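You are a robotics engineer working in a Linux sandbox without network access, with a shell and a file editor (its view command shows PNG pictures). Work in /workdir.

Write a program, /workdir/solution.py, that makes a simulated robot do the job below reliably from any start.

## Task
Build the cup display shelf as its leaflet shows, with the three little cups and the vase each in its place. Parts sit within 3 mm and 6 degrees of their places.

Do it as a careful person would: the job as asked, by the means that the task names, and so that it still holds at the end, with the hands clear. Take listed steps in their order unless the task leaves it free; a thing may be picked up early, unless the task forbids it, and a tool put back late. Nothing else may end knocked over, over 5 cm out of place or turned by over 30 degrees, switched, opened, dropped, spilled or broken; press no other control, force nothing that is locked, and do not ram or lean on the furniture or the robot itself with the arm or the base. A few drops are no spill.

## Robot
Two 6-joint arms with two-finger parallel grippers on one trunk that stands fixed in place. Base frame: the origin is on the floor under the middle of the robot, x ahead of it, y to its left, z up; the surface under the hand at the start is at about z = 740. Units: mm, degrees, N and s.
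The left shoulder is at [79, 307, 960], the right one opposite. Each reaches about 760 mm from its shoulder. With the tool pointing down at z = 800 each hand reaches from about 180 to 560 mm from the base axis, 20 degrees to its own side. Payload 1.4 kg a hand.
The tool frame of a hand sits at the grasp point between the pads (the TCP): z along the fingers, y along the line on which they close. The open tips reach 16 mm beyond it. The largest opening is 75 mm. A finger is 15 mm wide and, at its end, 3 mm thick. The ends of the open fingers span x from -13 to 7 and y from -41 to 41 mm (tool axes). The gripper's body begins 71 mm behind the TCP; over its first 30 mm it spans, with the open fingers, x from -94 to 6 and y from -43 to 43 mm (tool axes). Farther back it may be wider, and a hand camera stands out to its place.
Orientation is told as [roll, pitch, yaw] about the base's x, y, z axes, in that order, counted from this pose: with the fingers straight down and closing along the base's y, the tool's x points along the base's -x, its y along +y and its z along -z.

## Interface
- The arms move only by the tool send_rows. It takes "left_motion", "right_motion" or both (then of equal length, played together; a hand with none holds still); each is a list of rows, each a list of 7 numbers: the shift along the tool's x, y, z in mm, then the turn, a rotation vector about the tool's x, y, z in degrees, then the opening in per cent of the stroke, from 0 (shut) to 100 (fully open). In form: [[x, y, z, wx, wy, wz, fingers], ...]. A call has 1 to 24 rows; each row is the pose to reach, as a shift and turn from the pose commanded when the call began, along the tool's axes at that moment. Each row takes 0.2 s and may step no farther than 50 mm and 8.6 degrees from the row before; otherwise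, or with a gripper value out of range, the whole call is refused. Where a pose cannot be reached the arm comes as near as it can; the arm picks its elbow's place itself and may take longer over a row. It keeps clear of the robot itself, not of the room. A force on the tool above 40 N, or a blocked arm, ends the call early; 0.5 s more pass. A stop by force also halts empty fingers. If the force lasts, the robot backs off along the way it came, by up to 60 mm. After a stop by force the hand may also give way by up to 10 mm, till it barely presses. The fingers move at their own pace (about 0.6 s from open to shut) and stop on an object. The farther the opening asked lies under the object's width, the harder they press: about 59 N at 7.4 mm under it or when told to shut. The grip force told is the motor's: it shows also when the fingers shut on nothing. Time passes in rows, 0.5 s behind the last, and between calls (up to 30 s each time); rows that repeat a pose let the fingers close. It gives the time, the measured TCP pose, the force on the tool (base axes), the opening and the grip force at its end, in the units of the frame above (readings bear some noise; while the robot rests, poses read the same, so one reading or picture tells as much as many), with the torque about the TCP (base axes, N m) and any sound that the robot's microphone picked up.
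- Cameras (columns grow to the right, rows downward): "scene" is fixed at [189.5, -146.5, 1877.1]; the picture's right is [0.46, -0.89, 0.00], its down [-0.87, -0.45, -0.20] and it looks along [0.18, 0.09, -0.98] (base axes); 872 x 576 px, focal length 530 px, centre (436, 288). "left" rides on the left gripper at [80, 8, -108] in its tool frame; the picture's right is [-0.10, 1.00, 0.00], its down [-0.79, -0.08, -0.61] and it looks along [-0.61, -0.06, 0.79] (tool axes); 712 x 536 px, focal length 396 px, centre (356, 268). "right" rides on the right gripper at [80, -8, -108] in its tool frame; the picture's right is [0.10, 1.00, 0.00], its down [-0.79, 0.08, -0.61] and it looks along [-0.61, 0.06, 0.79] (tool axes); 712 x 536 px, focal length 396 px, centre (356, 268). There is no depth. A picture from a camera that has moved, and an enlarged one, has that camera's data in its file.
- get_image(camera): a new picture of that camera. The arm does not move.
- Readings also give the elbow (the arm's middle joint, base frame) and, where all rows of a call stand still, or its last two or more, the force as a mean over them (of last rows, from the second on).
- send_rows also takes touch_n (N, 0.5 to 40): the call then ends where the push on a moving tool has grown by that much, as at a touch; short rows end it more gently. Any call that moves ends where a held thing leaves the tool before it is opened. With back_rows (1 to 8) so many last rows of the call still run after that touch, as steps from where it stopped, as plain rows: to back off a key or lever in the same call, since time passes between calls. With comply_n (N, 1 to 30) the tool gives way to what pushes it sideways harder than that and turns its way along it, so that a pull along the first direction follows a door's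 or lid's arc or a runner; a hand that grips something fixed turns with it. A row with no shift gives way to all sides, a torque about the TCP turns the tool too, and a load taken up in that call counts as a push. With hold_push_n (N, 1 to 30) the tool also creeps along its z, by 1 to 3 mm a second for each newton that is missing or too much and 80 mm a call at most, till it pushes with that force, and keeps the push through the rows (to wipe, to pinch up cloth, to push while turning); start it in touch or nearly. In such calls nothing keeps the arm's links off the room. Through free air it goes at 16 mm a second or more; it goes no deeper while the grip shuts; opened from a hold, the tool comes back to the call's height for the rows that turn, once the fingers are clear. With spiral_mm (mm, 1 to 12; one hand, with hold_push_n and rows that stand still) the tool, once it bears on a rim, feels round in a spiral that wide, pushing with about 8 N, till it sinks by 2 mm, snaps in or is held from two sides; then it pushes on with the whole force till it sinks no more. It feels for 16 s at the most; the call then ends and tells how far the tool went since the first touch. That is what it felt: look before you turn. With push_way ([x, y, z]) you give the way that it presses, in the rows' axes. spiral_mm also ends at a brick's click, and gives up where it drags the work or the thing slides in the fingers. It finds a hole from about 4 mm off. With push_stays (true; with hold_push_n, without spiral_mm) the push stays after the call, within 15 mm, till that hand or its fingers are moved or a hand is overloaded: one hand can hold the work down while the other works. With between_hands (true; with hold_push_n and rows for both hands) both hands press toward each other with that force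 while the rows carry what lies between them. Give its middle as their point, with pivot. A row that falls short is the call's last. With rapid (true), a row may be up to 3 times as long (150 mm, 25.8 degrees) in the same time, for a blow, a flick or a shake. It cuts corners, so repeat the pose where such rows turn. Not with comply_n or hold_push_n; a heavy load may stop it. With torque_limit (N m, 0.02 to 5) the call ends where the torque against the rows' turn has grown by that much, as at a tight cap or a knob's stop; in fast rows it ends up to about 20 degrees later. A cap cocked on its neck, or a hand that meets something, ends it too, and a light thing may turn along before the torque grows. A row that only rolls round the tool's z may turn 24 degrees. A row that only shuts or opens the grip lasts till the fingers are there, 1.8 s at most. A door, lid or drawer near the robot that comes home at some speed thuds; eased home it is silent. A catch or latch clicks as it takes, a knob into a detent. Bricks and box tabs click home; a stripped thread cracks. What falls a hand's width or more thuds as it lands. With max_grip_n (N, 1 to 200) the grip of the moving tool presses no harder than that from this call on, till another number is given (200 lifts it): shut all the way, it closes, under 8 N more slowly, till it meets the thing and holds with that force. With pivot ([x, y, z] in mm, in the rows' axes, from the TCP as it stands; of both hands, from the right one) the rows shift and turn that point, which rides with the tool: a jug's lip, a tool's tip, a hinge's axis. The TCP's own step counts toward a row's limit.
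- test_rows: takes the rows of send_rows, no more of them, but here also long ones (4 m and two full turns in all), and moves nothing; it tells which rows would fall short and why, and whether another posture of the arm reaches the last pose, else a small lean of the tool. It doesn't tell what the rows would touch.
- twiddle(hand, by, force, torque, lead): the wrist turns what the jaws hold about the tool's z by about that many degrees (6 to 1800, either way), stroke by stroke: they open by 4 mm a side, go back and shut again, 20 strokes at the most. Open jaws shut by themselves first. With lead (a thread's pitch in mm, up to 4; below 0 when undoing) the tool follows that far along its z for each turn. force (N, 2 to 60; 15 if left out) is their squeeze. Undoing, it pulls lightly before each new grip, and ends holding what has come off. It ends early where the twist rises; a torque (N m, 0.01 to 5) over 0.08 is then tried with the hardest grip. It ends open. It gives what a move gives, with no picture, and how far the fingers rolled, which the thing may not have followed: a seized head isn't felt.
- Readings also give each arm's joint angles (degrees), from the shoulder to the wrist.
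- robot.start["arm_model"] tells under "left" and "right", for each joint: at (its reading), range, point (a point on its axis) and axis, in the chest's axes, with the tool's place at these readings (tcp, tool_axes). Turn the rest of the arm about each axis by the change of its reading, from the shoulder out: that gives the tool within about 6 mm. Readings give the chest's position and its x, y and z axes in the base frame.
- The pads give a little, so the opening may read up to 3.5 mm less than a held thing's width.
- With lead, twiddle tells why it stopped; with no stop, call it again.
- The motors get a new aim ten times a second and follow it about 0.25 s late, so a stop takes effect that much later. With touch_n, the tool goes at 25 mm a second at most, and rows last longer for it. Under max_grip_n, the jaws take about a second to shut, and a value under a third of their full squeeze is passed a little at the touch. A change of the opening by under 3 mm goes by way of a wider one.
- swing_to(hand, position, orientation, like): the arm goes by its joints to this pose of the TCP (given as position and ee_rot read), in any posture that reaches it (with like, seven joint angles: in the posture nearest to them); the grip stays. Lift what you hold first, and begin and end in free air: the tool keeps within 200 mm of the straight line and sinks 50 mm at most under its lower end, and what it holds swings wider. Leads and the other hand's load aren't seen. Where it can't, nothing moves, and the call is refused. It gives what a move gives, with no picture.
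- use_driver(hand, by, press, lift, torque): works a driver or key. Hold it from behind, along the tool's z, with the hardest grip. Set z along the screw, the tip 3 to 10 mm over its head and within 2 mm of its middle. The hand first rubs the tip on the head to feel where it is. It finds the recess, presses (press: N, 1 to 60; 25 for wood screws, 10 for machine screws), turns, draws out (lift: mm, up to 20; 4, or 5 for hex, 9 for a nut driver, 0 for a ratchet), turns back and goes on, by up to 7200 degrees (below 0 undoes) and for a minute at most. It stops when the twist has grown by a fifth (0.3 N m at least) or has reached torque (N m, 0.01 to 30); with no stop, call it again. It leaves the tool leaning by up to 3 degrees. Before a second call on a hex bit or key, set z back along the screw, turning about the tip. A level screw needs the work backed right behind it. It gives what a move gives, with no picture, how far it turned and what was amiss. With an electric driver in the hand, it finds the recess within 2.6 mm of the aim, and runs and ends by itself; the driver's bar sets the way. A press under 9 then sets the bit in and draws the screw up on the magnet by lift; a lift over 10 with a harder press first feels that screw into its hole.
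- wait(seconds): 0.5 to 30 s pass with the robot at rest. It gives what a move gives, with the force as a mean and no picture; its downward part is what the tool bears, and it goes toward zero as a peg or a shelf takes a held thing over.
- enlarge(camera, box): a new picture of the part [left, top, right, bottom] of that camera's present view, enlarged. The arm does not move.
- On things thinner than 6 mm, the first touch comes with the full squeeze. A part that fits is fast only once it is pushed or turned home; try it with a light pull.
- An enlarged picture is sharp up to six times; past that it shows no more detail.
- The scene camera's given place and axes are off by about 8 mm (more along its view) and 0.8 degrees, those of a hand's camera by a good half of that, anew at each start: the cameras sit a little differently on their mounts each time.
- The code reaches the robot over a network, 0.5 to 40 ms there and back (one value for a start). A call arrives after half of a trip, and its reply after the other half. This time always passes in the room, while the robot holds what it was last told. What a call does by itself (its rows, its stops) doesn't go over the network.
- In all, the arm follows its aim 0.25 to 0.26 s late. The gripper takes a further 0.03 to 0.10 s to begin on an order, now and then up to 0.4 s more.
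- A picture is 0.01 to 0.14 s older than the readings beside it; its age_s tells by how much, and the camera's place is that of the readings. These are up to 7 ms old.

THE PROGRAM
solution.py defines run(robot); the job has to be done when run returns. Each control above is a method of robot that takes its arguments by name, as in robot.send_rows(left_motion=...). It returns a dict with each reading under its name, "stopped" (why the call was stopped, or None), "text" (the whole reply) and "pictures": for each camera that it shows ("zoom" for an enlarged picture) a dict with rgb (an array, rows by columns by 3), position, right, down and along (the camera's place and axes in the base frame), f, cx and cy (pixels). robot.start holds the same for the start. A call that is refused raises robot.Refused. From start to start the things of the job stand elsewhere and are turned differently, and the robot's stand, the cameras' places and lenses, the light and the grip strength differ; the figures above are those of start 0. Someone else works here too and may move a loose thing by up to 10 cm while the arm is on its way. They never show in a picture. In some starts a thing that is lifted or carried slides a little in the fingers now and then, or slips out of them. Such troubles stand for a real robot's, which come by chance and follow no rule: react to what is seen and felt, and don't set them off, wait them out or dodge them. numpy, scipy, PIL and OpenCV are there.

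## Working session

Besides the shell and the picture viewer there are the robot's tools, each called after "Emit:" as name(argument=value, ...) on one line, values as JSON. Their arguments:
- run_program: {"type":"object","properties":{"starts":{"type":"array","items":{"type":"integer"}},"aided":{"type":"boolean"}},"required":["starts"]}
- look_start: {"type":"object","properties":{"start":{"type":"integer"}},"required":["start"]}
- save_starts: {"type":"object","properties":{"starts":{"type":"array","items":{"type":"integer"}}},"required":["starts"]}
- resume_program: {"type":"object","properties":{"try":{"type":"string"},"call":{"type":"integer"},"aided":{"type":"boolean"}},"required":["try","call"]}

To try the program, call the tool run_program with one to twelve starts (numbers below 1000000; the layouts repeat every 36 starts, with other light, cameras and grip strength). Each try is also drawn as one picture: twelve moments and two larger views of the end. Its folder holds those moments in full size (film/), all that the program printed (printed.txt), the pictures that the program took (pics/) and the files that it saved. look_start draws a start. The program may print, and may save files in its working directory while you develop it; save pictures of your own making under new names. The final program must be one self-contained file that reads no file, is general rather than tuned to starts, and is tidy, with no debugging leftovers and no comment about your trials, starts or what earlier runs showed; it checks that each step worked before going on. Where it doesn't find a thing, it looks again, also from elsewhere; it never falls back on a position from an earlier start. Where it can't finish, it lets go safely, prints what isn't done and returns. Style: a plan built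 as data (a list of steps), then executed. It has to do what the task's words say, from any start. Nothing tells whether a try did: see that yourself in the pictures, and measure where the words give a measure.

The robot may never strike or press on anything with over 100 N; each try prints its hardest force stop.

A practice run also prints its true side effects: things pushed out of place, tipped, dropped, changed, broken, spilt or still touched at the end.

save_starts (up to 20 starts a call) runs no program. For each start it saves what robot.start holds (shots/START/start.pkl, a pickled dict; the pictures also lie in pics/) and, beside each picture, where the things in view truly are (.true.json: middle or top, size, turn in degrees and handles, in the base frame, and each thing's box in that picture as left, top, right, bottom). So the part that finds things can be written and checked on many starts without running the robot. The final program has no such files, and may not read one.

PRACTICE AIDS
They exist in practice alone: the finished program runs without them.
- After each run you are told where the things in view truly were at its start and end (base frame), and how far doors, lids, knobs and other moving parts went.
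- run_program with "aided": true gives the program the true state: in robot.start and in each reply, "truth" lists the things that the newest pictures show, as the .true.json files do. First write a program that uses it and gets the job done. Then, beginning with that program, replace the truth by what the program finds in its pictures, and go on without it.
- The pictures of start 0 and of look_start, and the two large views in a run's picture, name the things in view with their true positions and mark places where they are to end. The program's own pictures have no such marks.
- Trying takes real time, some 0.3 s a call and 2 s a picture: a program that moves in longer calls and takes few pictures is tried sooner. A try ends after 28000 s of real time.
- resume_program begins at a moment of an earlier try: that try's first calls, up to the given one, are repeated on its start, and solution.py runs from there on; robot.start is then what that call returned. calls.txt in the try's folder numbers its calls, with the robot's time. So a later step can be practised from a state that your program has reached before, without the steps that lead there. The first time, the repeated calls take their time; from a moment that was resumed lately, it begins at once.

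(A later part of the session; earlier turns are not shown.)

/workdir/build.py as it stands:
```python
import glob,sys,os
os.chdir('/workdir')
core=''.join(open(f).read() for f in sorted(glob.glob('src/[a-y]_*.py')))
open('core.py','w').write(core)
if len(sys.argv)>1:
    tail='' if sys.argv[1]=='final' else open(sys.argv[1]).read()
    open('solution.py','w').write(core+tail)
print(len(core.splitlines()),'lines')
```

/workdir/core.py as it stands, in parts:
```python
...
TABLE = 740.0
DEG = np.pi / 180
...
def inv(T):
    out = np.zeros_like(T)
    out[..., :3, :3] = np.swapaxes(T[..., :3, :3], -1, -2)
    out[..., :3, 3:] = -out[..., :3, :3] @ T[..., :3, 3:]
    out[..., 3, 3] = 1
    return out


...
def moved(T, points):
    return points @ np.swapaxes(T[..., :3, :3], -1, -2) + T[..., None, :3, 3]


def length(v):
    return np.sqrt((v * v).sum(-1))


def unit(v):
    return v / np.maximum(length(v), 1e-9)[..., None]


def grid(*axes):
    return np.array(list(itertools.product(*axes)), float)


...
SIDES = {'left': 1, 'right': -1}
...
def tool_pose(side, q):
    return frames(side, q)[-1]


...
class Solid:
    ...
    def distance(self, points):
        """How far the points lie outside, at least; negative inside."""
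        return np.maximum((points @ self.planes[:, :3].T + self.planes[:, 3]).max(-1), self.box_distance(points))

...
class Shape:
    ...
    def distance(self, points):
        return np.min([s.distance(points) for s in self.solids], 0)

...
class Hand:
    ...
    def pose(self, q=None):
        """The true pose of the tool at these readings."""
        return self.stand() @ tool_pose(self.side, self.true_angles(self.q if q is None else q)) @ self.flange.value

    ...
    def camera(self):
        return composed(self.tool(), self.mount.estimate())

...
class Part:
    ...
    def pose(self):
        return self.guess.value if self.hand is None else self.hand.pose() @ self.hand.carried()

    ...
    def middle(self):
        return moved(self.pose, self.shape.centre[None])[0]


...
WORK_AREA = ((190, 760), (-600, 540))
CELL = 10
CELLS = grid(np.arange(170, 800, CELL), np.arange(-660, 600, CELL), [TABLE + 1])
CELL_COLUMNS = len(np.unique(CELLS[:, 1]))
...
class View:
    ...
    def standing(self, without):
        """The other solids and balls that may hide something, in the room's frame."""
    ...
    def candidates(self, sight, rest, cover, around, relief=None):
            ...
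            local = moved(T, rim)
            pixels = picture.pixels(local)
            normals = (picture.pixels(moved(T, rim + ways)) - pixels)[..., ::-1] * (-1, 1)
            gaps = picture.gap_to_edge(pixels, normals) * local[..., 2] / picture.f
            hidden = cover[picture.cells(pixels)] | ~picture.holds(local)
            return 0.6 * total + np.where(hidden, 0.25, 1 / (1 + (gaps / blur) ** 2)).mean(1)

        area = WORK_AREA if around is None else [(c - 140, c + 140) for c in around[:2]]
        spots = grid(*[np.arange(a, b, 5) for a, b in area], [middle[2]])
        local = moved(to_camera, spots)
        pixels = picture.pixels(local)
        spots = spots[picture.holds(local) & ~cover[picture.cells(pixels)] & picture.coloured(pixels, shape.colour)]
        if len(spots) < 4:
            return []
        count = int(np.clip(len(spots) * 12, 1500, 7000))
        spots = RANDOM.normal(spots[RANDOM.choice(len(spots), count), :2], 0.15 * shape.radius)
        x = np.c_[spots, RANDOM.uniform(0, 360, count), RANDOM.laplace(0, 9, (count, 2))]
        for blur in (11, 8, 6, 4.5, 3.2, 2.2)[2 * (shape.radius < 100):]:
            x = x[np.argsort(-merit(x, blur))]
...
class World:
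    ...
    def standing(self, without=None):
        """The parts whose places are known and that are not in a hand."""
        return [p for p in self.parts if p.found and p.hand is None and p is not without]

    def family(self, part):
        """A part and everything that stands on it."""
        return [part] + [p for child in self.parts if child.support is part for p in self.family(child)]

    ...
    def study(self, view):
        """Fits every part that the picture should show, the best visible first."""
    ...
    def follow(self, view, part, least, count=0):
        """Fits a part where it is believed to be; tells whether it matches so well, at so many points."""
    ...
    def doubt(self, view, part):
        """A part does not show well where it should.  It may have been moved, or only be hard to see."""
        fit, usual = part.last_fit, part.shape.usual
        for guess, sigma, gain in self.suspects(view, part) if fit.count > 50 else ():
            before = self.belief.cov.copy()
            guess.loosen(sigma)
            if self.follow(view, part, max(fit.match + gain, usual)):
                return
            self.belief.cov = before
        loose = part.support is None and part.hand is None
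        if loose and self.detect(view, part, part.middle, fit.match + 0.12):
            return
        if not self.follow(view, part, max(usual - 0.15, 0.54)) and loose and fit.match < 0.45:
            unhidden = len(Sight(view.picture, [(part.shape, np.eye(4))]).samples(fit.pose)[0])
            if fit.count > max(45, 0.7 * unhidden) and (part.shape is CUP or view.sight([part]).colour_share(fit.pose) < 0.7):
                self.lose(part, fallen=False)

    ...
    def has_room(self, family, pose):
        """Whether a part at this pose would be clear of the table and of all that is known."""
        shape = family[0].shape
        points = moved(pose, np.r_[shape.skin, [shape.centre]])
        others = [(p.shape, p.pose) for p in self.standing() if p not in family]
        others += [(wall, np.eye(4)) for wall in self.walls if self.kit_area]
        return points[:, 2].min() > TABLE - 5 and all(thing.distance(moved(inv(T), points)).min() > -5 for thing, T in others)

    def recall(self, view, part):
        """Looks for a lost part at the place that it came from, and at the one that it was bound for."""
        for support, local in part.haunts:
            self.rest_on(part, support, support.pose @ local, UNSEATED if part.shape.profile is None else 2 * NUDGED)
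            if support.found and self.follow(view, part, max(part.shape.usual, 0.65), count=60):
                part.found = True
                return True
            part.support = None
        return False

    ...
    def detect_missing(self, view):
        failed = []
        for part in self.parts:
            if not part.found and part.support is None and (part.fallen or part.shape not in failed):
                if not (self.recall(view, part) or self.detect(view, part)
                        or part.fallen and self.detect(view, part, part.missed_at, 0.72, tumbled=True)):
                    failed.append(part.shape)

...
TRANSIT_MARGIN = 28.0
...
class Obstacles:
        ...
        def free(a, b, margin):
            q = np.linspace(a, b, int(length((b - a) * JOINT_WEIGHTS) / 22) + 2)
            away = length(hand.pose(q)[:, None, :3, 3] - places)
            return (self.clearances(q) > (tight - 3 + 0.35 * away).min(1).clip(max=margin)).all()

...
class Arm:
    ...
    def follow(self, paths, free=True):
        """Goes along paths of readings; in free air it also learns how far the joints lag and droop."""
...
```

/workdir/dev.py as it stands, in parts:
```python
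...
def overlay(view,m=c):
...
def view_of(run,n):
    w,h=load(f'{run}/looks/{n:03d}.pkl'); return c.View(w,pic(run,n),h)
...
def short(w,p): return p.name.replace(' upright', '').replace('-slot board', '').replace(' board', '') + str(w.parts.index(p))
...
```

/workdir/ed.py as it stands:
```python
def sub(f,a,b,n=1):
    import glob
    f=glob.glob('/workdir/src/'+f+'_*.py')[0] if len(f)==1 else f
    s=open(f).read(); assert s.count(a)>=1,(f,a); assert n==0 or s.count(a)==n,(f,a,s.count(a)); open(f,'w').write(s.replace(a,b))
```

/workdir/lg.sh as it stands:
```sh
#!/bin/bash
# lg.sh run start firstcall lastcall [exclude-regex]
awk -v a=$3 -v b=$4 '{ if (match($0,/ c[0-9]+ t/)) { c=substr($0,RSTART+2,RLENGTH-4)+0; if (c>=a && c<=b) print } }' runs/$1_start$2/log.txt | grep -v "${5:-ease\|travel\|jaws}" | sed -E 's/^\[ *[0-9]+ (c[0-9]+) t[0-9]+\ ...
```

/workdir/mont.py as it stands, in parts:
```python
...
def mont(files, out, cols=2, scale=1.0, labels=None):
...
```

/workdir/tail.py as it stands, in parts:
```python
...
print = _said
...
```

```bash
cd /workdir; cat src/c_*.py; ./lg.sh 022 40 102 125 | cut -c1-170 | grep look
```

```text
# ---------------------------------------------------------------- fitting shapes to pictures

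RANDOM = np.random.default_rng(1)
BINS = 8
WEAKEST_EDGE = 0.3
HUES = {'red': (-8, 15, 1.5), 'brown': (15, 52, 1.0), 'pale': (38, 57, 0.55), 'yellow': (48, 72, 0.56)}


class Picture:
    def __init__(self, data):
        self.rgb, self.f = data['rgb'], data['f']
        self.centre = np.array([data['cx'], data['cy']]) - 0.5
        self.size = np.array(self.rgb.shape[1::-1])
        mix = np.float32([[0.3, 0.5, 0.2], [1.2, 0, -1.2], [1.2, -1.2, 0]])
        self.tones = cv2.transform(np.sqrt(self.rgb.astype(np.float32) + 8), mix)
        logs = np.log(cv2.GaussianBlur(self.rgb, (0, 0), 1).astype(np.float32) + 8)
        self.hues = cv2.transform(logs, np.float32([[1, -1, 0], [0, 1, -1], [0, 1, 0]]))
        self.edge_gaps = None

    def balance(self, table_pixels):
        """From now on colours are told against that of the table, which most of these pixels show."""
        hues = self.hues[self.cells(table_pixels)]
        grey = hues[(np.abs(hues[:, 0] + 0.05) < 0.15) & (np.abs(hues[:, 1]) < 0.2) & (hues[:, 2] > 4.3)]
        self.hues -= np.median(grey, 0) if len(grey) > 20 else np.float32([-0.04, 0.02, 5])

    def coloured(self, pixels, colour):
        red, yellow, light = np.moveaxis(self.hues[self.cells(pixels)], -1, 0)
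        strength, angle = np.hypot(red, yellow), np.arctan2(yellow, red) / DEG
        if colour == 'black':
            return (light < -0.35) & (strength < 0.14)
        if colour == 'table':
            return (strength < 0.04) & (light < 0.25)
        if colour == 'glaze':
            return (strength < 0.1) | (red < 0)
        low, high, most = HUES[colour]
        return (strength > 0.08) & (strength < most) & (angle > low) & (angle < high)

    def pixels(self, points):
        return points[..., :2] / np.maximum(points[..., 2:], 1) * self.f + self.centre

    def rays(self, pixels):
        return np.concatenate([(pixels - self.centre) / self.f, np.ones(pixels.shape[:-1] + (1,))], -1)

    def holds(self, points, border=4):
        uv = self.pixels(points)
        return (points[..., 2] > 25) & ((uv > border) & (uv < self.size - 1 - border)).all(-1)

    def cells(self, pixels):
        uv = (pixels + 0.5).astype(np.int32)
        return uv[..., 1].clip(0, self.size[1] - 1), uv[..., 0].clip(0, self.size[0] - 1)

    def gap_to_edge(self, pixels, normals):
        """How many pixels away the nearest edge with about that normal is."""
        if self.edge_gaps is None:
            smooth = cv2.GaussianBlur(self.tones, (0, 0), 0.9)
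            dx, dy = [(cv2.Sobel(smooth, -1, *d) * 25).astype(np.int16) for d in ((1, 0), (0, 1))]
            rows, cols = np.nonzero(cv2.Canny(dx, dy, 24, 44, L2gradient=True))
            slope = dx[rows, cols].astype(float) + 1j * dy[rows, cols]
            angle = np.angle((slope ** 2).sum(1)) / (2 * np.pi) * BINS
            self.edge_gaps = np.empty((BINS,) + self.rgb.shape[:2], np.float16)
            for b in range(BINS):
                blank = np.ones(self.rgb.shape[:2], np.uint8)
                near = np.abs((angle - b + BINS / 2) % BINS - BINS / 2) < 0.95
                blank[rows[near], cols[near]] = 0
                self.edge_gaps[b] = cv2.distanceTransform(blank, cv2.DIST_L2, 3).clip(max=99)
        bins = np.rint(np.arctan2(normals[..., 1], normals[..., 0]) / np.pi * BINS).astype(int) % BINS
        return self.edge_gaps[(bins, *self.cells(pixels))].astype(np.float32)

    def nearest_edge(self, pixels, normals, reach):
        """The offset along each normal to the likeliest edge, and that edge's strength."""
        steps = np.arange(-reach - 1.25, reach + 1.3, 0.5)
        along = normals[:, None, ::-1] * (-1, 1)
        line = pixels[:, None] + normals[:, None] * steps[:, None]
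        strips = [cv2.remap(self.tones, (line + along * k).astype(np.float32), None, cv2.INTER_CUBIC,
                            borderMode=cv2.BORDER_REPLICATE) for k in (-1.5, 0, 1.5)]
        profile = sum(strips) / 3
        rise = length(profile[:, 3:] - profile[:, :-3])
        askew = length(strips[2] - strips[0])
        steps = (steps[3:] + steps[:-3])[1:-1] / 2
        before, peak, after = rise[:, :-2], rise[:, 1:-1], rise[:, 2:]
        strength = (peak - (askew[:, 2:-3] + askew[:, 3:-2]) / 2) * ((peak >= before) & (peak > after))
        merit = np.sqrt(strength.clip(0, 2.5)) * np.exp(-0.5 * (steps / (0.6 * reach)) ** 2)
        best = np.arange(len(pixels)), merit.argmax(1)
        bend = np.minimum(before[best] - 2 * peak[best] + after[best], -1e-6)
        return steps[best[1]] + (0.25 * (before[best] - after[best]) / bend).clip(-0.3, 0.3), strength[best]


class Screens:
    """Things that hide others from a camera: posed solids, each grown by a margin, and balls."""

    def __init__(self, solids=(), balls=np.zeros((0, 4))):
        self.solids = [(s, inv(T), grow) for s, T, grow in solids]
        self.bounds = np.array([[*moved(T, s.centre[None])[0], s.radius + max(grow, 0)] for s, T, grow in solids])
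        self.balls = balls

    def hide(self, eye, points):
        hidden = self.crossed(self.balls, eye, points).any(0)
        if self.solids:
            for (solid, T, grow), near in zip(self.solids, self.crossed(self.bounds, eye, points)):
                near &= ~hidden
                if near.any():
                    hidden[near] = solid.blocks(moved(T, eye[None])[0], moved(T, points[near]), grow)
        return hidden

    @staticmethod
    def crossed(balls, eye, points):
        far, centres = length(points - eye), balls[:, :3] - eye
        ahead = centres @ ((points - eye) / far[:, None]).T
        t = ahead.clip(0, far)
        return (centres ** 2).sum(1)[:, None] - 2 * t * ahead + t * t < balls[:, 3:] ** 2


class Sight:
    """A rigid group of shapes before a camera.  Its pose is told in the camera's frame.

    stand: the group's pose in the room; around: screens in the room; fixed: screens that ride with
    the camera, in its frame.
    """

    def __init__(self, picture, group, stand=shift(0, 0, 2 * TABLE), around=Screens(), fixed=Screens()):
        self.picture, self.group, self.around, self.fixed, self.stand = picture, group, around, fixed, stand
        self.own = Screens([(s, T, -0.9 if shape.profile is not None else -0.35)
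                            for shape, T in group for s in shape.solids])

    def shown(self, pose, points):
        eye, keep = inv(pose)[:3, 3], self.picture.holds(moved(pose, points))
        keep[keep] = ~self.fixed.hide(np.zeros(3), moved(pose, points[keep]))
        keep[keep] = ~self.own.hide(eye, points[keep])
        keep[keep] = ~self.around.hide((self.stand @ inv(pose))[:3, 3], moved(self.stand, points[keep]))
        return keep

    def samples(self, pose, most=500, anywhere=False):
        """Visible points on the edges, the edges' directions there and the edges' numbers."""
        edges, numbers = [], []
        for shape, T in self.group:
            turned = shape.profile is not None
            lines = shape.outline(inv(pose @ T)[:3, 3]) if turned else shape.edges
            edges.append(moved(T, lines))
            numbers.append(len(numbers) * 1000 + np.arange(len(lines)) // (7 if turned else 1))
        edges, numbers = np.concatenate(edges), np.concatenate(numbers)
        edges += (TABLE + 0.9 - moved(self.stand, edges)[..., 2:]).clip(0, 2) * self.stand[2, :3]
        ends = self.picture.pixels(moved(pose, edges))
        long = length(ends[:, 1] - ends[:, 0]).clip(1e-3, 900)
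        counts = np.where(long > 1.2, np.maximum(long / max(4, long.sum() / most / 2), 1), 0).astype(int)
        which = np.repeat(np.arange(len(edges)), counts)
        share = (np.arange(len(which)) - (np.cumsum(counts) - counts)[which] + 0.5) / counts[which]
        ways = edges[which, 1] - edges[which, 0]
        points = edges[which, 0] + share[:, None] * ways
        keep = ~self.own.hide(inv(pose)[:3, 3], points) if anywhere else self.shown(pose, points)
        return points[keep], unit(ways[keep]), numbers[which][keep]

    def colour_share(self, pose):
        """The share of the group's visible surface that has its proper colour in the picture."""
        right = []
        for shape, T in self.group:
            points = moved(T, shape.core[self.shown(pose, moved(T, shape.skin))])
            right.append(self.picture.coloured(self.picture.pixels(moved(pose, points)), shape.colour))
        right = np.concatenate(right)
        return right.mean() if len(right) > 5 else 1.0

    def project(self, pose, points, ways):
        """Pixels, edge normals and how the pixels follow a small motion of the group."""
        local = moved(pose, points)
        pixels = self.picture.pixels(local)
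        normals = unit(self.picture.pixels(moved(pose, points + ways * 0.1)) - pixels)[:, ::-1] * (-1, 1)
        lens = np.zeros((len(points), 2, 3))
        lens[:, 0, 0] = lens[:, 1, 1] = 1
        lens[:, :, 2] = -local[:, :2] / local[:, 2:]
        slide = (lens * (self.picture.f / local[:, 2, None, None])) @ pose[:3, :3]
        return pixels, normals, np.concatenate([slide, np.cross(points[:, None], slide) * DEG], 2)

    def search(self, pose, root):
        """The likeliest motion of the group, in standard deviations, by a narrowing random search."""
        points, ways, _ = self.samples(pose, 120)
        best = np.zeros(root.shape[1])
        if len(points) < 6:
            return best
        pixels, normals, follow = self.project(pose, points, ways)
        follow = (follow @ root).reshape(-1, len(best))
        spread = follow.T @ follow / len(points)
        scale = np.sqrt(np.trace(spread))
        if scale < 1.2:
            return best
        tries = RANDOM.normal(size=(int(np.clip(scale * 150, 300, 2500)), len(best))) * 1.2
        tries[0], blur = 0, max(scale / 5, 1.5)
        while True:
            gaps = self.picture.gap_to_edge(pixels + (tries @ follow.T).reshape(len(tries), -1, 2), normals)
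            merit = 70 * (1 / (1 + (gaps / blur) ** 2)).mean(1) - 0.5 * (tries ** 2).sum(1)
            if blur < 1.0:
                return tries[merit.argmax()]
            seeds = tries[np.argsort(-merit)[:20]]
            step = np.linalg.cholesky(np.linalg.inv(np.eye(len(best)) + spread * (2.2 / blur) ** 2))
            tries = np.r_[seeds, np.repeat(seeds, 25, 0) + RANDOM.normal(size=(500, len(best))) @ step.T]
            blur *= 0.7

    def fit(self, pose, cov):
        """Fits the edges, starting from a pose with this covariance."""
        values, vectors = np.linalg.eigh(cov)
        root = vectors * np.sqrt(values.clip(0))
        z = self.search(pose, root)
        for reach in (3.5, 2.5, 2.0):
            found = pose @ motion(root @ z)
            points, ways, numbers = self.samples(found)
            if len(points) < 10:
                return None
            pixels, normals, follow = self.project(found, points, ways)
            offsets, strength = self.picture.nearest_edge(pixels, normals, reach)
            sharp = strength > WEAKEST_EDGE
            usable = sharp & ~crowded(pixels, normals)
            slope = np.einsum('ni,nij->nj', normals, follow)
            model_error = 0.18 * self.picture.f / moved(found, points)[:, 2]
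            start, rows = z, slope @ root
            for _ in range(5):
                miss = offsets - rows @ (z - start)
                trust = usable / (1 + (miss / (reach * 0.25)) ** 2) * (strength / 1.0).clip(0, 1)
                shared = np.bincount(numbers, trust)[numbers] / 2
                weight = trust / (0.1 + np.maximum(shared, 1) * (0.06 + model_error ** 2))
                z = np.linalg.solve(np.eye(6) + (rows.T * weight) @ rows, (rows.T * weight) @ (offsets + rows @ start))
        hits = sharp & (np.abs(offsets - rows @ (z - start)) < 0.9 + model_error)
        return Fit(pose @ motion(root @ z), (slope.T * weight) @ slope, hits.mean() * (length(z) < 5.5), len(points))


def crowded(pixels, normals):
    """Which edge points have a parallel edge so close by that the two blur into one."""
    across = np.abs(normals @ pixels.T - (normals * pixels).sum(1)[:, None])
    ways = normals[:, ::-1] * (-1, 1)
    along = np.abs(ways @ pixels.T - (ways * pixels).sum(1)[:, None])
    return ((across > 0.6) & (across < 2.6) & (along < 4) & (np.abs(normals @ normals.T) > 0.97)).any(1)


class Fit:
    """A fitted pose.

    match is the share of the visible edge points that lie on an edge in the picture, or 0 if the pose is unlikely.
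    """

    def __init__(self, pose, information, match, count):
        self.pose, self.information, self.match, self.count = pose, information, match, count
        self.good = False
c106 look 30 left 7 good !tall6(0.46 n168 d40.1)
c108 look 31 left 14 good !tall6(0.07 n194 d0.4)
c111 look 32 left 6 good !tall6(0.05 n101 d0.3) !crest13(0.41 n34 d0.2)
c113 look 33 left 5 good !tall6(0.00 n166 d0.1)
c115 look 34 left 8 good !tall6(0.38 n160 d0.1)
c117 look 35 left 9 good !tall6(0.12 n224 d0.0)
c119 look 36 left 5 good !tall6(0.07 n116 d0.0) !crest13(0.47 n40 d0.0)
c121 look 37 left 4 good !tall6(0.00 n170 d0.1)
c124 look 38 right 6 good
```

```bash
cd /workdir; cat mont.py | head -20; python mont.py m.png 3 0.6 runs/022_start40/looks/0{30,31,32,33,34,36}.jpg; grep -n "look 20[01]\|look 14[0-9] " runs/022_start37/log.txt | cut -c1-160; grep -h "DROP\|SAID\|+[a-z]\|LOST" runs/022_start39/log.txt runs/022_start44/log.txt runs/022_start41/log.txt| grep -v " c[0-9] \| c[12][0-9] " | cut -c1-160
```

```text
import sys
from PIL import Image, ImageDraw
def mont(files, out, cols=2, scale=1.0, labels=None):
    ims=[Image.open(f).convert('RGB') if isinstance(f,str) else Image.fromarray(f) for f in files]
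    w=max(i.width for i in ims); h=max(i.height for i in ims)
    w=int(w*scale);h=int(h*scale)
    rows=(len(ims)+cols-1)//cols
    M=Image.new('RGB',(w*cols,h*rows))
    for k,i in enumerate(ims):
        i=i.resize((int(i.width*scale),int(i.height*scale)),Image.LANCZOS)
        if labels: ImageDraw.Draw(i).text((4,4),str(labels[k]),fill=(255,0,0))
        M.paste(i,((k%cols)*w,(k//cols)*h))
    M.save(out)
if __name__=='__main__':
    mont(sys.argv[4:],sys.argv[1],int(sys.argv[2]),float(sys.argv[3]),[f[-30:] for f in sys.argv[4:]])
478:[1815 c486 t1110] look 140 left 7 good !tall7(0.24 n157 d0.0)
480:[1820 c488 t1115] look 141 left 3 good !tall7(0.03 n258 d0.0)
482:[1827 c490 t1120] look 142 left 4 good !tall7(0.15 n102 d0.0)
484:[1835 c493 t1129] look 143 left 4 good !tall7(0.09 n171 d0.0)
487:[1847 c497 t1143] look 144 right 3 good
489:[1852 c499 t1148] look 145 right 1 good
491:[1857 c501 t1153] look 146 right 6 good
493:[1862 c503 t1159] look 147 right 3 good
495:[1868 c505 t1165] look 148 right 12 good
497:[1873 c507 t1170] look 149 right 4 good
609:[2293 c648 t1586] look 200 left 7 good +tall7[395 290 790]
611:[2298 c650 t1590] look 201 left 1 good !tall7(0.54 n180 d0.0)
[ 353 c38 t130] DROP crest12 [286. 314. 799.]
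[ 355 c40 t133] SAID right crest: it has slipped out
[ 362 c42 t137] look 12 left 8 good +crest12[286 315 751]
[ 520 c79 t226] DROP short11 [461. 213. 794.]
[ 523 c82 t229] NOT DROPPED
[ 977 c212 t534] SAID vase: it is hard to get at from this side
[ 987 c216 t543] SAID vase: it is hard to get at from this side
[1022 c229 t572] DROP vase5 [ 515. -177.  963.]
[1024 c231 t574] SAID vase: it has slipped out
[1290 c317 t816] SAID vase: it is not to be seen
[1570 c405 t1067] SAID vase: it is not to be seen
[1610 c418 t1106] SAID Not done: vase, four-slot board, blue cup, tall left upright, second middle upright, three-slot board, top upright, top board, white cup,
[ 890 c139 t388] DROP tall7 [ 610.  129. 1175.]
[ 893 c141 t390] SAID tall right upright: it has slipped out
[1169 c225 t633] look 69 left 4 good +tall7[ 228 -339  751]
[1184 c230 t647] look 70 right 4 good LOST:tall7[ 487 -161  762]
[1277 c253 t717] DROP tall6 [ 487. -157.  841.]
[1281 c255 t719] SAID tall right upright: it has slipped out
[1290 c258 t726] look 76 left 12 good +tall6[ 494 -292  782] !tall7(0.02 n85 d0.0)
[1699 c384 t1072] look 118 right 6 good tall6(0.85 n280 d0.4) +tall7[ 488 -161  762]
[1714 c390 t1089] look 120 right 2 good LOST:cup14[ 471 -292  740] cup16(0.91 n149 d0.0)
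[1830 c431 t1184] DROP vase5 [ 535. -174. 1023.]
[1832 c433 t1187] SAID vase: it has slipped out
[1837 c435 t1191] look 133 right 11 good !vase5(0.07 n61 d241.4) +cup14[ 470 -294  740]
[2066 c521 t1431] SAID vase: it is not to be seen
[2321 c613 t1692] SAID vase: it is not to be seen
[2643 c704 t1952] SAID vase: it is not to be seen
[2698 c718 t1998] SAID Not done: vase, four-slot board, blue cup, tall left upright, second middle upright, three-slot board, top upright, top board, white cup,
[1095 c215 t481] look 68 right 2 good LOST:vase5[ 649 -244  740]
[1095 c215 t481] SAID vase: it does not lie as it did
[1099 c217 t486] look 69 right 6 good +vase5[ 602 -275  740]
[1585 c397 t803] DROP tall6 [521. -32. 928.]
[1588 c399 t805] SAID tall left upright: it has slipped out
[1595 c401 t810] look 129 left 8 good !three3(0.00 n132 d0.6) !tall6(0.07 n94 d38.7) !tall7(0.26 n34 d0.6) LOST:cup16[ 589 -335  740]
[1608 c405 t819] look 131 left 13 good !tall6(0.03 n120 d0.2) +cup16[ 589 -335  740]
[1624 c410 t837] look 132 right 14 good +tall6[ 605 -178  747]
[2655 c792 t1587] DROP crest12 [ 434.  108. 1014.]
[2659 c794 t1589] SAID right crest: it has slipped out
[2799 c830 t1688] look 248 right 5 good +crest12[385  67 770]
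[3006 c892 t1882] SAID right crest: it is not to be seen
[3028 c901 t1905] look 273 left 5 good !top4(0.53 n131 d0.0) !short10(0.47 n51 d0.0) +crest12[432 110 969]
[3128 c948 t2004] SAID The shelf is built.
```

View /workdir/m.png

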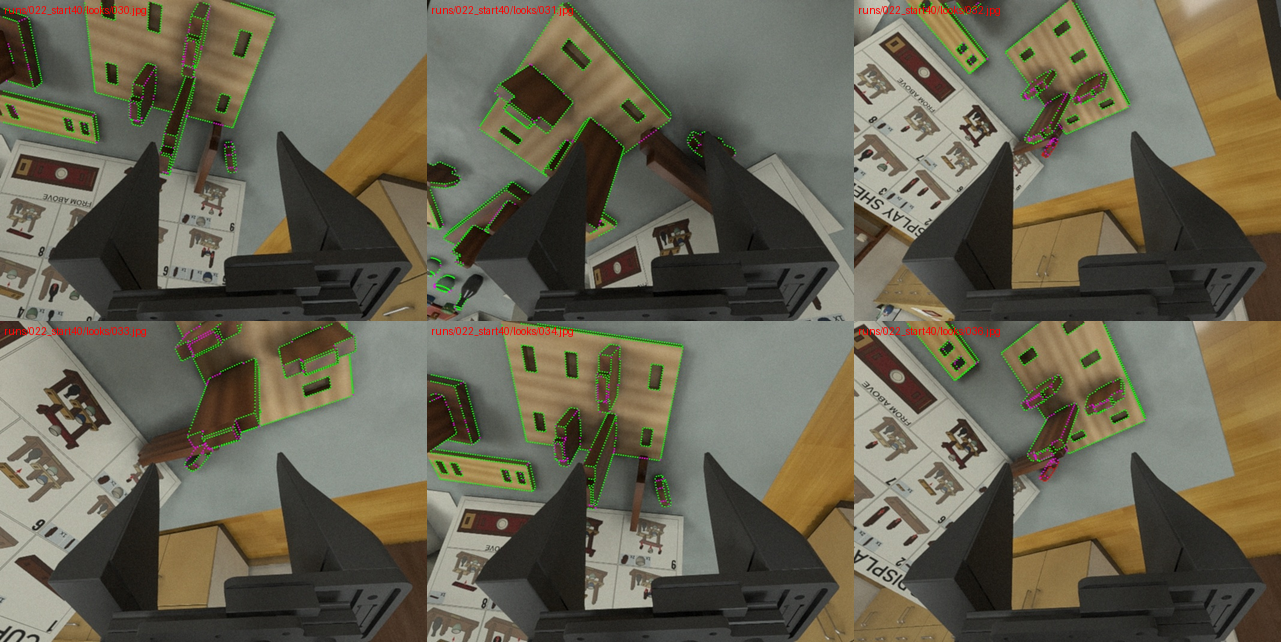

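```bash
cd /workdir; grep -n -B9 -A5 "SAID four-slot board: stopped" runs/022_start16/log.txt | cut -c1-190; echo; ./lg.sh 022 37 360 372 | cut -c1-170; echo; grep -h -B8 -A3 "SAID.*left the tool" runs/016_start*/log.txt | cut -c1-170; ./lg.sh 022 39 76 84 | cut -c1-170
```

```text
28-[ 382 c32 t115]    slide r x1 free way 19 err [ 1.   0.8 -0.1] 0.1deg dq [ 0.06  0.42 -0.79  0.32 -0.09  0.02] F [3.8, 1.4, -0.6] w17.5
29-[ 385 c34 t118]    ease r x2 free way 1 err [ 0.8  0.5 -0.4] 0.3deg dq [ 0.04  0.02  0.18 -0.5  -0.09  0.  ] F [-1.0, -0.2, -0.4] w17.5
30-[ 387 c35 t120]    jaws 0 w7.6 N 55.9
31-[ 389 c36 t122]    slide r x1 free way 13 err [-2.3  0.7 -5. ] 0.7deg dq [ 0.16  0.61 -0.32  0.36 -0.06 -0.04] F [5.0, 2.1, -1.1] w7.6
32-[ 392 c37 t124]    slide r x1 free way 34 err [-3.2 -0.8 -6. ] 1.1deg dq [ 0.06  0.69 -0.41  0.82 -0.05 -0.03] F [3.1, 1.8, -0.7] w7.6
33-[ 393 c38 t124] look 12 right 2 good four2(0.98 n378 d1.2)
34-[ 394 c38 t124]    vague 0.96
35-[ 403 c39 t128] REPLY send_rows stopped in row 10 (right hand): the held thing left the tool; the commanded pose is now the measured one stopped in row 10 (right hand): the held thing lef
36-[ 404 c40 t129] REPLY swing_to None 
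37:[ 404 c40 t129] SAID four-slot board: stopped in row 10 (right hand): the held thing left the tool; the commanded pose is now the measured one
38-[ 407 c41 t133]    travel r x1 way 148 err [-0.3 -1.  -1.1] 0.5deg dq [-0.01  0.33 -0.49  0.5  -0.17  0.34] F [1.6, 1.3, 0.9] w75.0
39-[ 410 c42 t133] look 13 right 4 good +four2[618 -16 740]
40-[ 412 c43 t136]    travel r x1 way 111 err [-1.  -1.8 -7.6] 0.8deg dq [-0.1   0.85 -0.12  0.07  0.09  0.01] F [9.8, 6.7, 0.3] w75.0
41-[ 415 c44 t136] look 14 right 3 good four2(0.98 n349 d0.5)
42-[ 431 c44 t136] TRANSFER four2 right w9 depth 20 tilt 35>35 [618. -16. 740.] -> [ 362. -520.  740.] station q [ 20.  69. -39. -65.  -5. -10.] [-48.  47.   2. -57.  33.  73.]

c360 slide l x1 way 35 err [ 2.1 -1. 2. ] 0.5deg w42.0
c361 look 104 left 2 good four2(0.98 n479 d0.0)
c366 slide l x1 free way 20 err [1.5 0.4 1.1] 0.3deg w42.0
c370 SAID four-slot board: it has slipped out
c372 look 105 left 5 good +four2[511 45 740]

[1269 c383 t807]    slide r x1 way 34 err [0.5 0.1 1.5] 0.3deg dq [-0.06 -0.38  0.17 -0.11  0.03  0.05] F [-1.2, -1.0, -0.3] w74.7
[1270 c384 t807] look 94 right 4 good three3(0.97 n459 d0.0)
[1273 c386 t810]    ease r x2 way 2 err [-0.3  0.2  1.3] 0.4deg dq [ 0.03 -0.51  0.47 -0.32  0.07  0.05] F [-1.6, -2.5, -0.2] w74.7
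[1275 c387 t812]    slide r x1 free way 16 err [-0.7  0.2 -0.3] 0.3deg dq [ 0.06 -0.18  0.35 -0.35  0.07 -0.2 ] F [-0.7, -1.1, 0.0] w74.7
[1275 c387 t812]    ease r x0 free way 1 err [-0.7  0.2 -0.3] 0.3deg dq [ 0.06 -0.18  0.35 -0.35  0.07 -0.2 ] F [-0.7, -1.1, 0.0] w74.7
[1276 c388 t814]    jaws 0 w55.5 N 59.4
[1278 c389 t816] REPLY send_rows stopped in row 7 (right hand): the held thing left the tool; the commanded pose is now the measured one stopped in row 7 (right hand): th
[1279 c390 t817] REPLY swing_to None 
[1279 c390 t817] SAID three-slot board: stopped in row 7 (right hand): the held thing left the tool; the commanded pose is now the measured one
[1282 c391 t822]    travel r x1 way 136 err [-0.2  0.   0.1] 0.3deg dq [ 0.13 -0.29  0.25 -0.24 -0.22 -0.15] F [0.3, 0.5, 0.0] w75.0
[1284 c392 t822] look 95 right 9 good +three3[ 316 -122  740]
[1284 c392 t822] ===== three-slot board snapshot at call 392
c76 slide l x1 free way 34 err [ 0.6 -1.1 1.4] 0.4deg w32.2
c79 DROP short11 [461. 213. 794.]
c82 NOT DROPPED
c83 slide l x5 free way 13 err [-0.6 0.2 -0.2] 0.2deg w11.2
c84 slide l x1 free way 29 err [-0.2 0.4 -2.6] 0.5deg w11.2
```

```bash
cd /workdir; cat > u13.py <<'E'
from dev import *
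from core import *
import sys
rows=[]
for run in sorted(glob.glob('runs/018_start*')+glob.glob('runs/022_start*')):
    for l in open(run+'/moves.txt'):
        tag,hand,a,k,q0,q,q1,aim,part=json.loads(l)
        if tag=='travel' and part:
            s=SIDES[hand]; Q=np.linspace(q0,q,20); T=tool_pose(s,Q); z=T[:,2,3]-740
            rows.append((part,z[0],z[-1],z.max(),length(np.diff(T[:,:3,3],axis=0)).sum(),int(a[0][1:])))
for n in sorted({r[0] for r in rows}):
    R=np.array([r[1:] for r in rows if r[0]==n]); print(n,len(R),'mean',R.mean(0).round(0),'max',R.max(0).round(0))
E
python u13.py
```

```text
crest 32 mean [ 81. 242. 242. 336.   2.] max [303. 298. 303. 646.   2.]
cup 57 mean [ 87. 170. 171. 293.   2.] max [294. 305. 305. 557.   3.]
four-slot board 21 mean [ 59. 121. 122. 290.   2.] max [ 76. 146. 146. 581.   3.]
short upright 73 mean [106. 152. 153. 286.   2.] max [124. 255. 255. 533.   2.]
tall upright 40 mean [143. 178. 179. 335.   2.] max [178. 242. 242. 616.   3.]
three-slot board 18 mean [ 59. 165. 166. 277.   2.] max [ 74. 213. 213. 402.   2.]
top board 13 mean [ 61. 273. 273. 399.   2.] max [ 66. 282. 282. 498.   2.]
vase 26 mean [125. 143. 143. 165.   2.] max [145. 152. 152. 427.   3.]
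```

```bash
cd /workdir; ./lg.sh 022 39 203 245 | cut -c1-170 | grep -v "slide\|ease\|travel"; python mont.py m.png 3 0.6 $(for n in 60 62 68 69 70 71; do printf "runs/022_start39/looks/%03d.jpg " $n; done)
```

```text
c203 look 56 right 8 good cup14(0.95 n149 d0.3)
c204 look 57 left 9 good cup14(0.89 n46 d0.0)
c204 ===== vase
c204 TRANSFER vase5 right w22 depth 25 tilt 0>0 [ 445. -407. 740.] -> [384. -65. 762.] GOAL q [-21. 35. 6. -44. -1. -74.] [ 43. 36. -2. -37. 0. 68.]
c210 look 58 right 1 good !vase5(0.52 n94 d0.0)
c212 look 59 right 4 good vase5(0.74 n90 d0.1)
c212 SAID vase: it is hard to get at from this side
c212 ===== vase
c212 TRANSFER vase5 right w22 depth 25 tilt 0>0 [ 445. -407. 740.] -> [384. -65. 762.] GOAL q [ -9. 36. 5. -43. -1. 78.] [ 43. 36. -2. -37. 0. 68.]
c214 look 60 right 2 good !vase5(0.50 n94 d0.1)
c216 look 61 right 4 good vase5(0.71 n103 d0.1)
c216 SAID vase: it is hard to get at from this side
c216 ===== vase
c216 TRANSFER vase5 right w22 depth 25 tilt 0>0 [ 445. -407. 740.] -> [384. -65. 762.] GOAL q [-16. 43. -7. -39. -0. -5.] [ 43. 36. -2. -37. -0. 68.]
c218 look 62 right 2 good vase5(0.63 n94 d0.0)
c220 look 63 right 1 good vase5(0.66 n106 d0.0)
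c228 look 64 right 1 good vase5(0.71 n101 d1.0)
c228 vague 1.63
c229 DROP vase5 [ 515. -177. 963.]
c230 REPLY send_rows None heard: thud
c231 SAID vase: it has slipped out
c233 look 65 right 6 good !vase5(0.05 n40 d244.0)
c235 look 66 right 5 good
c237 look 67 right 11 good !vase5(0.37 n19 d0.0)
c239 look 68 right 3 good
c239 ===== vase
c241 look 69 right 6 good
c243 look 70 right 6 good
c245 look 71 right 6 good !vase5(0.12 n24 d0.0)
```

View /workdir/m.png

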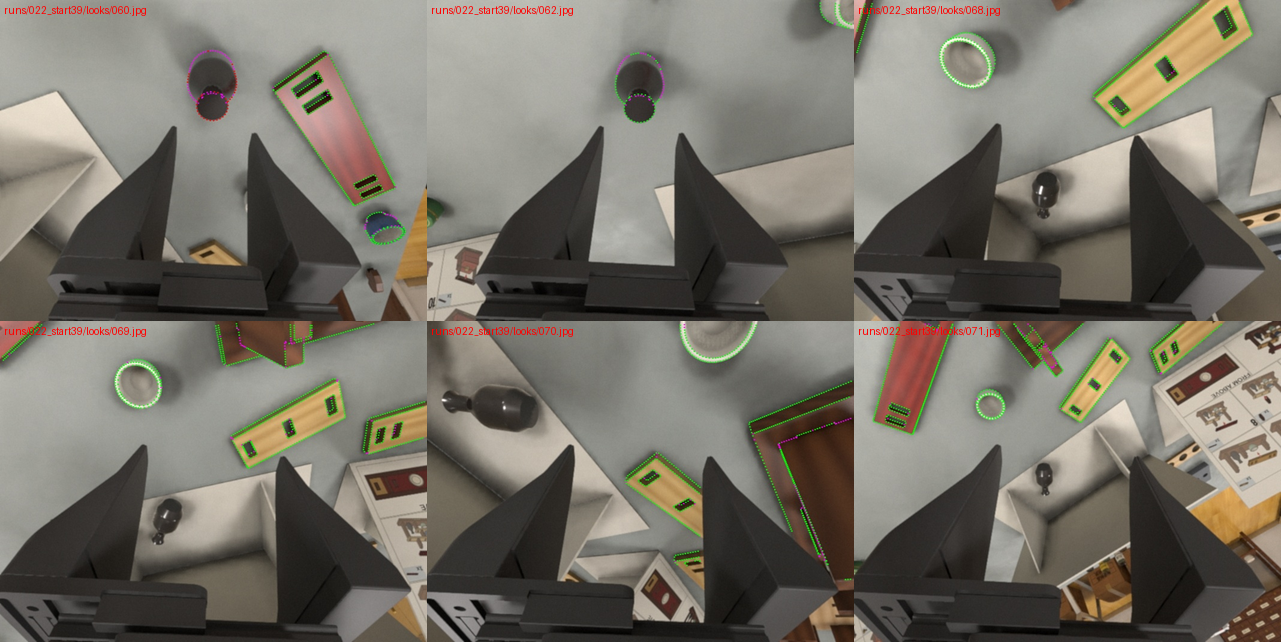

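```bash
cd /workdir; python mont.py m.png 2 0.7 runs/022_start40/looks/{046,137,236}.jpg runs/022_start44/looks/069.jpg; grep "look 46 \|look 47 \|look 137 \|look 236 " runs/022_start40/log.txt | cut -c1-150
```

```text
[ 936 c146 t411] look 46 left 7 good +tall6[ 205 -519  768]
[ 952 c151 t426] look 47 right 1 good LOST:tall6[474 336 756]
[1843 c444 t1099] look 137 left 11 good +tall6[ 247 -690  765] cup14(0.59 n27 d1.3) !cup16(0.46 n59 d0.0)
[2589 c701 t1736] look 236 left 5 good +tall6[ 191 -295  751]
```

View /workdir/m.png

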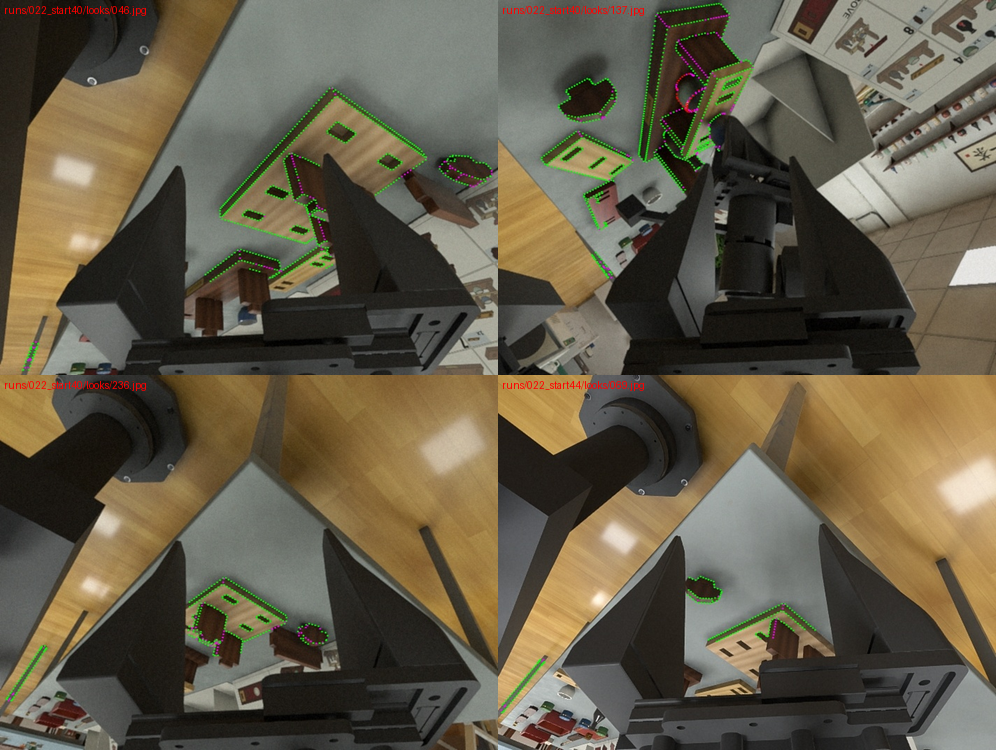

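```bash
cd /workdir; cat > p12.py <<'E'
from ed import sub
sub('e', """        spots = grid(*[np.arange(a, b, 5) for a, b in area], [middle[2]])
""", """        spots = grid(*[np.arange(a, b, 5) for a, b in area], [middle[2]])
        spots = spots[unit(self.camera()[0][:3, 3] - spots)[:, 2] > LEAST_STEEPNESS]
""")
sub('e', "CELL = 10\nCELLS", "LEAST_STEEPNESS = np.sin(28 * DEG)\nCELL = 10\nCELLS")
sub('e', """        \"\"\"Whether a part at this pose would be clear of the table and of all that is known.\"\"\"
        shape = family[0].shape
        points = moved(pose, np.r_[shape.skin, [shape.centre]])
        others = [(p.shape, p.pose) for p in self.standing() if p not in family]
        others += [(wall, np.eye(4)) for wall in self.walls if self.kit_area]
        return points[:, 2].min() > TABLE - 5 and all(thing.distance(moved(inv(T), points)).min() > -5 for thing, T in others)
""", """        \"\"\"Whether a part at this pose would be clear of all that is known; a fallen one may reach into a wall's zone.\"\"\"
        part = family[0]
        points = moved(pose, np.r_[part.shape.skin, [part.shape.centre]])
        outside = np.min([wall.distance(points) for wall in self.walls], 0) > -5
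        if points[:, 2].min() < TABLE - 5 or self.kit_area and outside.mean() < (0.35 if part.fallen else 1):
            return False
        return all(p.shape.distance(moved(inv(p.pose), points)).min() > -5 for p in self.standing() if p not in family)
""")
sub('e', """            if support.found and self.follow(view, part, max(part.shape.usual, 0.65), count=60):
""", """            vacant = all(length(p.middle - part.middle) > 10 for p in self.standing())
            if support.found and vacant and self.follow(view, part, max(part.shape.usual, 0.65), count=60):
""")
sub('e', "max(usual - 0.15, 0.54)) and loose", "np.clip(0.54, usual - 0.15, usual - 0.06)) and loose")
E
python p12.py; python build.py; cat > u14.py <<'E'
from dev import *
from core import *
import sys,time
run=sys.argv[1]; ims=[]
for n in map(int,sys.argv[2:]):
    v=view_of(run,n); w=v.world; w.study(v); was=[p for p in w.parts if not p.found]; t=time.time(); w.detect_missing(v)
    print(n,[(short(w,p),p.found,p.middle.round(),p.pose[2,:3].round(2),p.last_fit and round(p.last_fit.match,2)) if p.found else (short(w,p),'-') for p in was],'%.1fs'%(time.time()-t))
    ims.append(overlay(v))
mont(ims[:6],'m.png',3,0.6)
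E
export OMP_NUM_THREADS=1; python u14.py runs/022_start40 30 31 32 33 34 35 36 37 46 137 236; python u14.py runs/022_start37 140 141 142 143 200 201
```

```text
2347 lines
30 [('tall6', True, array([569., 335., 773.]), array([0.01, 0.99, 0.13]), np.float64(0.83))] 1.2s
31 [('tall6', True, array([567., 334., 774.]), array([ 0.  ,  0.99, -0.14]), np.float64(0.76))] 1.0s
32 [('tall6', '-')] 1.1s
33 [('tall6', '-')] 1.1s
34 [('tall6', True, array([562., 335., 780.]), array([0.01, 0.99, 0.15]), np.float64(0.83))] 1.1s
35 [('tall6', True, array([568., 334., 774.]), array([ 0.01,  0.99, -0.14]), np.float64(0.75))] 1.1s
36 [('tall6', '-')] 1.1s
37 [('tall6', '-')] 1.1s
46 [('tall6', '-')] 1.0s
137 [('tall6', '-')] 0.1s
236 [('tall6', '-')] 0.3s
140 [('tall7', '-')] 1.2s
141 [('tall7', '-')] 1.2s
142 [('tall7', True, array([497., 300., 774.]), array([ 0.01,  0.99, -0.14]), np.float64(0.9))] 1.2s
143 [('tall7', '-')] 1.2s
200 [('tall7', True, array([504., 300., 768.]), array([-0.,  1.,  0.]), np.float64(0.82))] 0.5s
201 [] 0.0s
```

View /workdir/m.png

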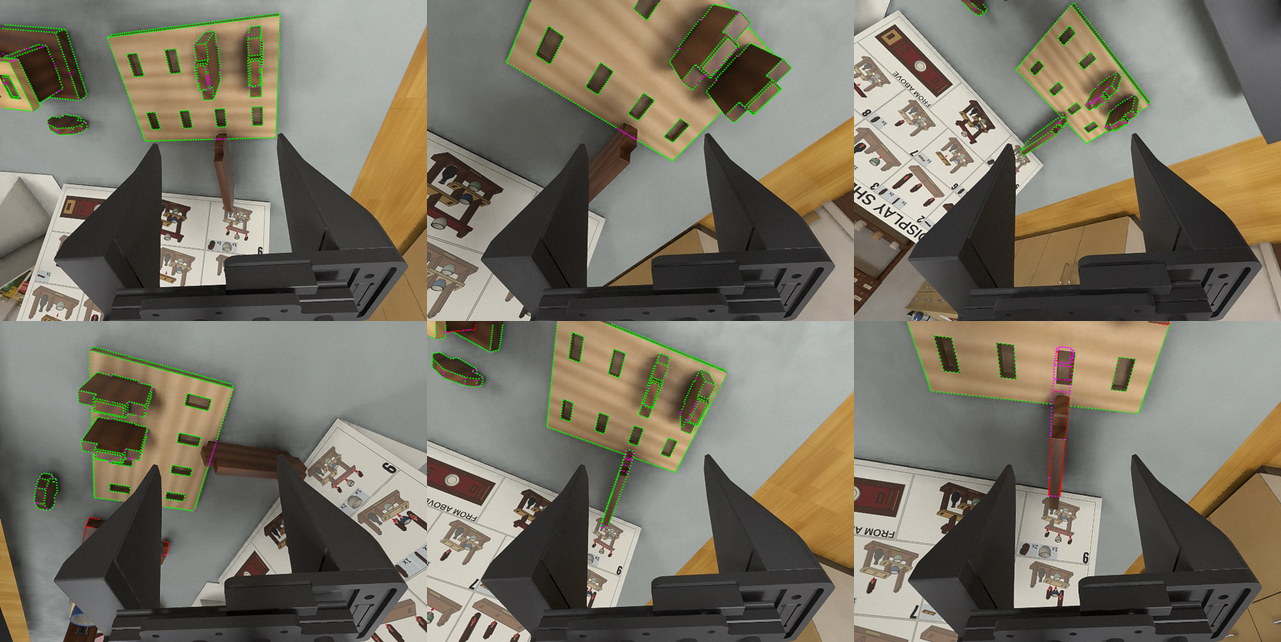

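```bash
cd /workdir; cat > p13.py <<'E'
from ed import sub
sub('f', """        if free(*ends, TRANSIT_MARGIN):
            return [goal]
""", """        def tightened(path):
            for i in list(range(1, len(path) - 1)) * 3:
                nearer = (path[i - 1] + 3 * path[i] + path[i + 1]) / 5
                if free(path[i - 1], nearer, TRANSIT_MARGIN) and free(nearer, path[i + 1], TRANSIT_MARGIN):
                    path[i] = nearer
            return list(path[1:])

        if free(*ends, TRANSIT_MARGIN):
            return [goal]
""")
sub('f', "return list(nodes[path[1:]])", "return tightened(nodes[path])")
E
python p13.py; python build.py; cat > u15.py <<'E'
from dev import *
from core import *
import sys
ims=[];lab=[]
for run in sys.argv[1:]:
    best=None
    for f in sorted(glob.glob(run+'/looks/*.png'))[1:130]:
        im=cv2.imread(f); g=cv2.cvtColor(im,cv2.COLOR_BGR2GRAY); s=im.astype(int).ptp(-1) if hasattr(np.ndarray,'ptp') and 0 else np.ptp(im.astype(int),axis=-1)
        white=cv2.dilate(((g>np.percentile(g,75))&(s<25)).astype(np.uint8),np.ones((15,15),np.uint8))
        e=cv2.Canny(g,120,240)>0; sc=(e&(white>0)).sum()
        if best is None or sc>best[0]: best=(sc,f)
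    ims.append(best[1]); lab.append(best[1][5:])
mont(ims,'m.png',2,1.0,lab)
E
python u15.py runs/022_start{15,16,17,41}
```

```text
2354 lines
```

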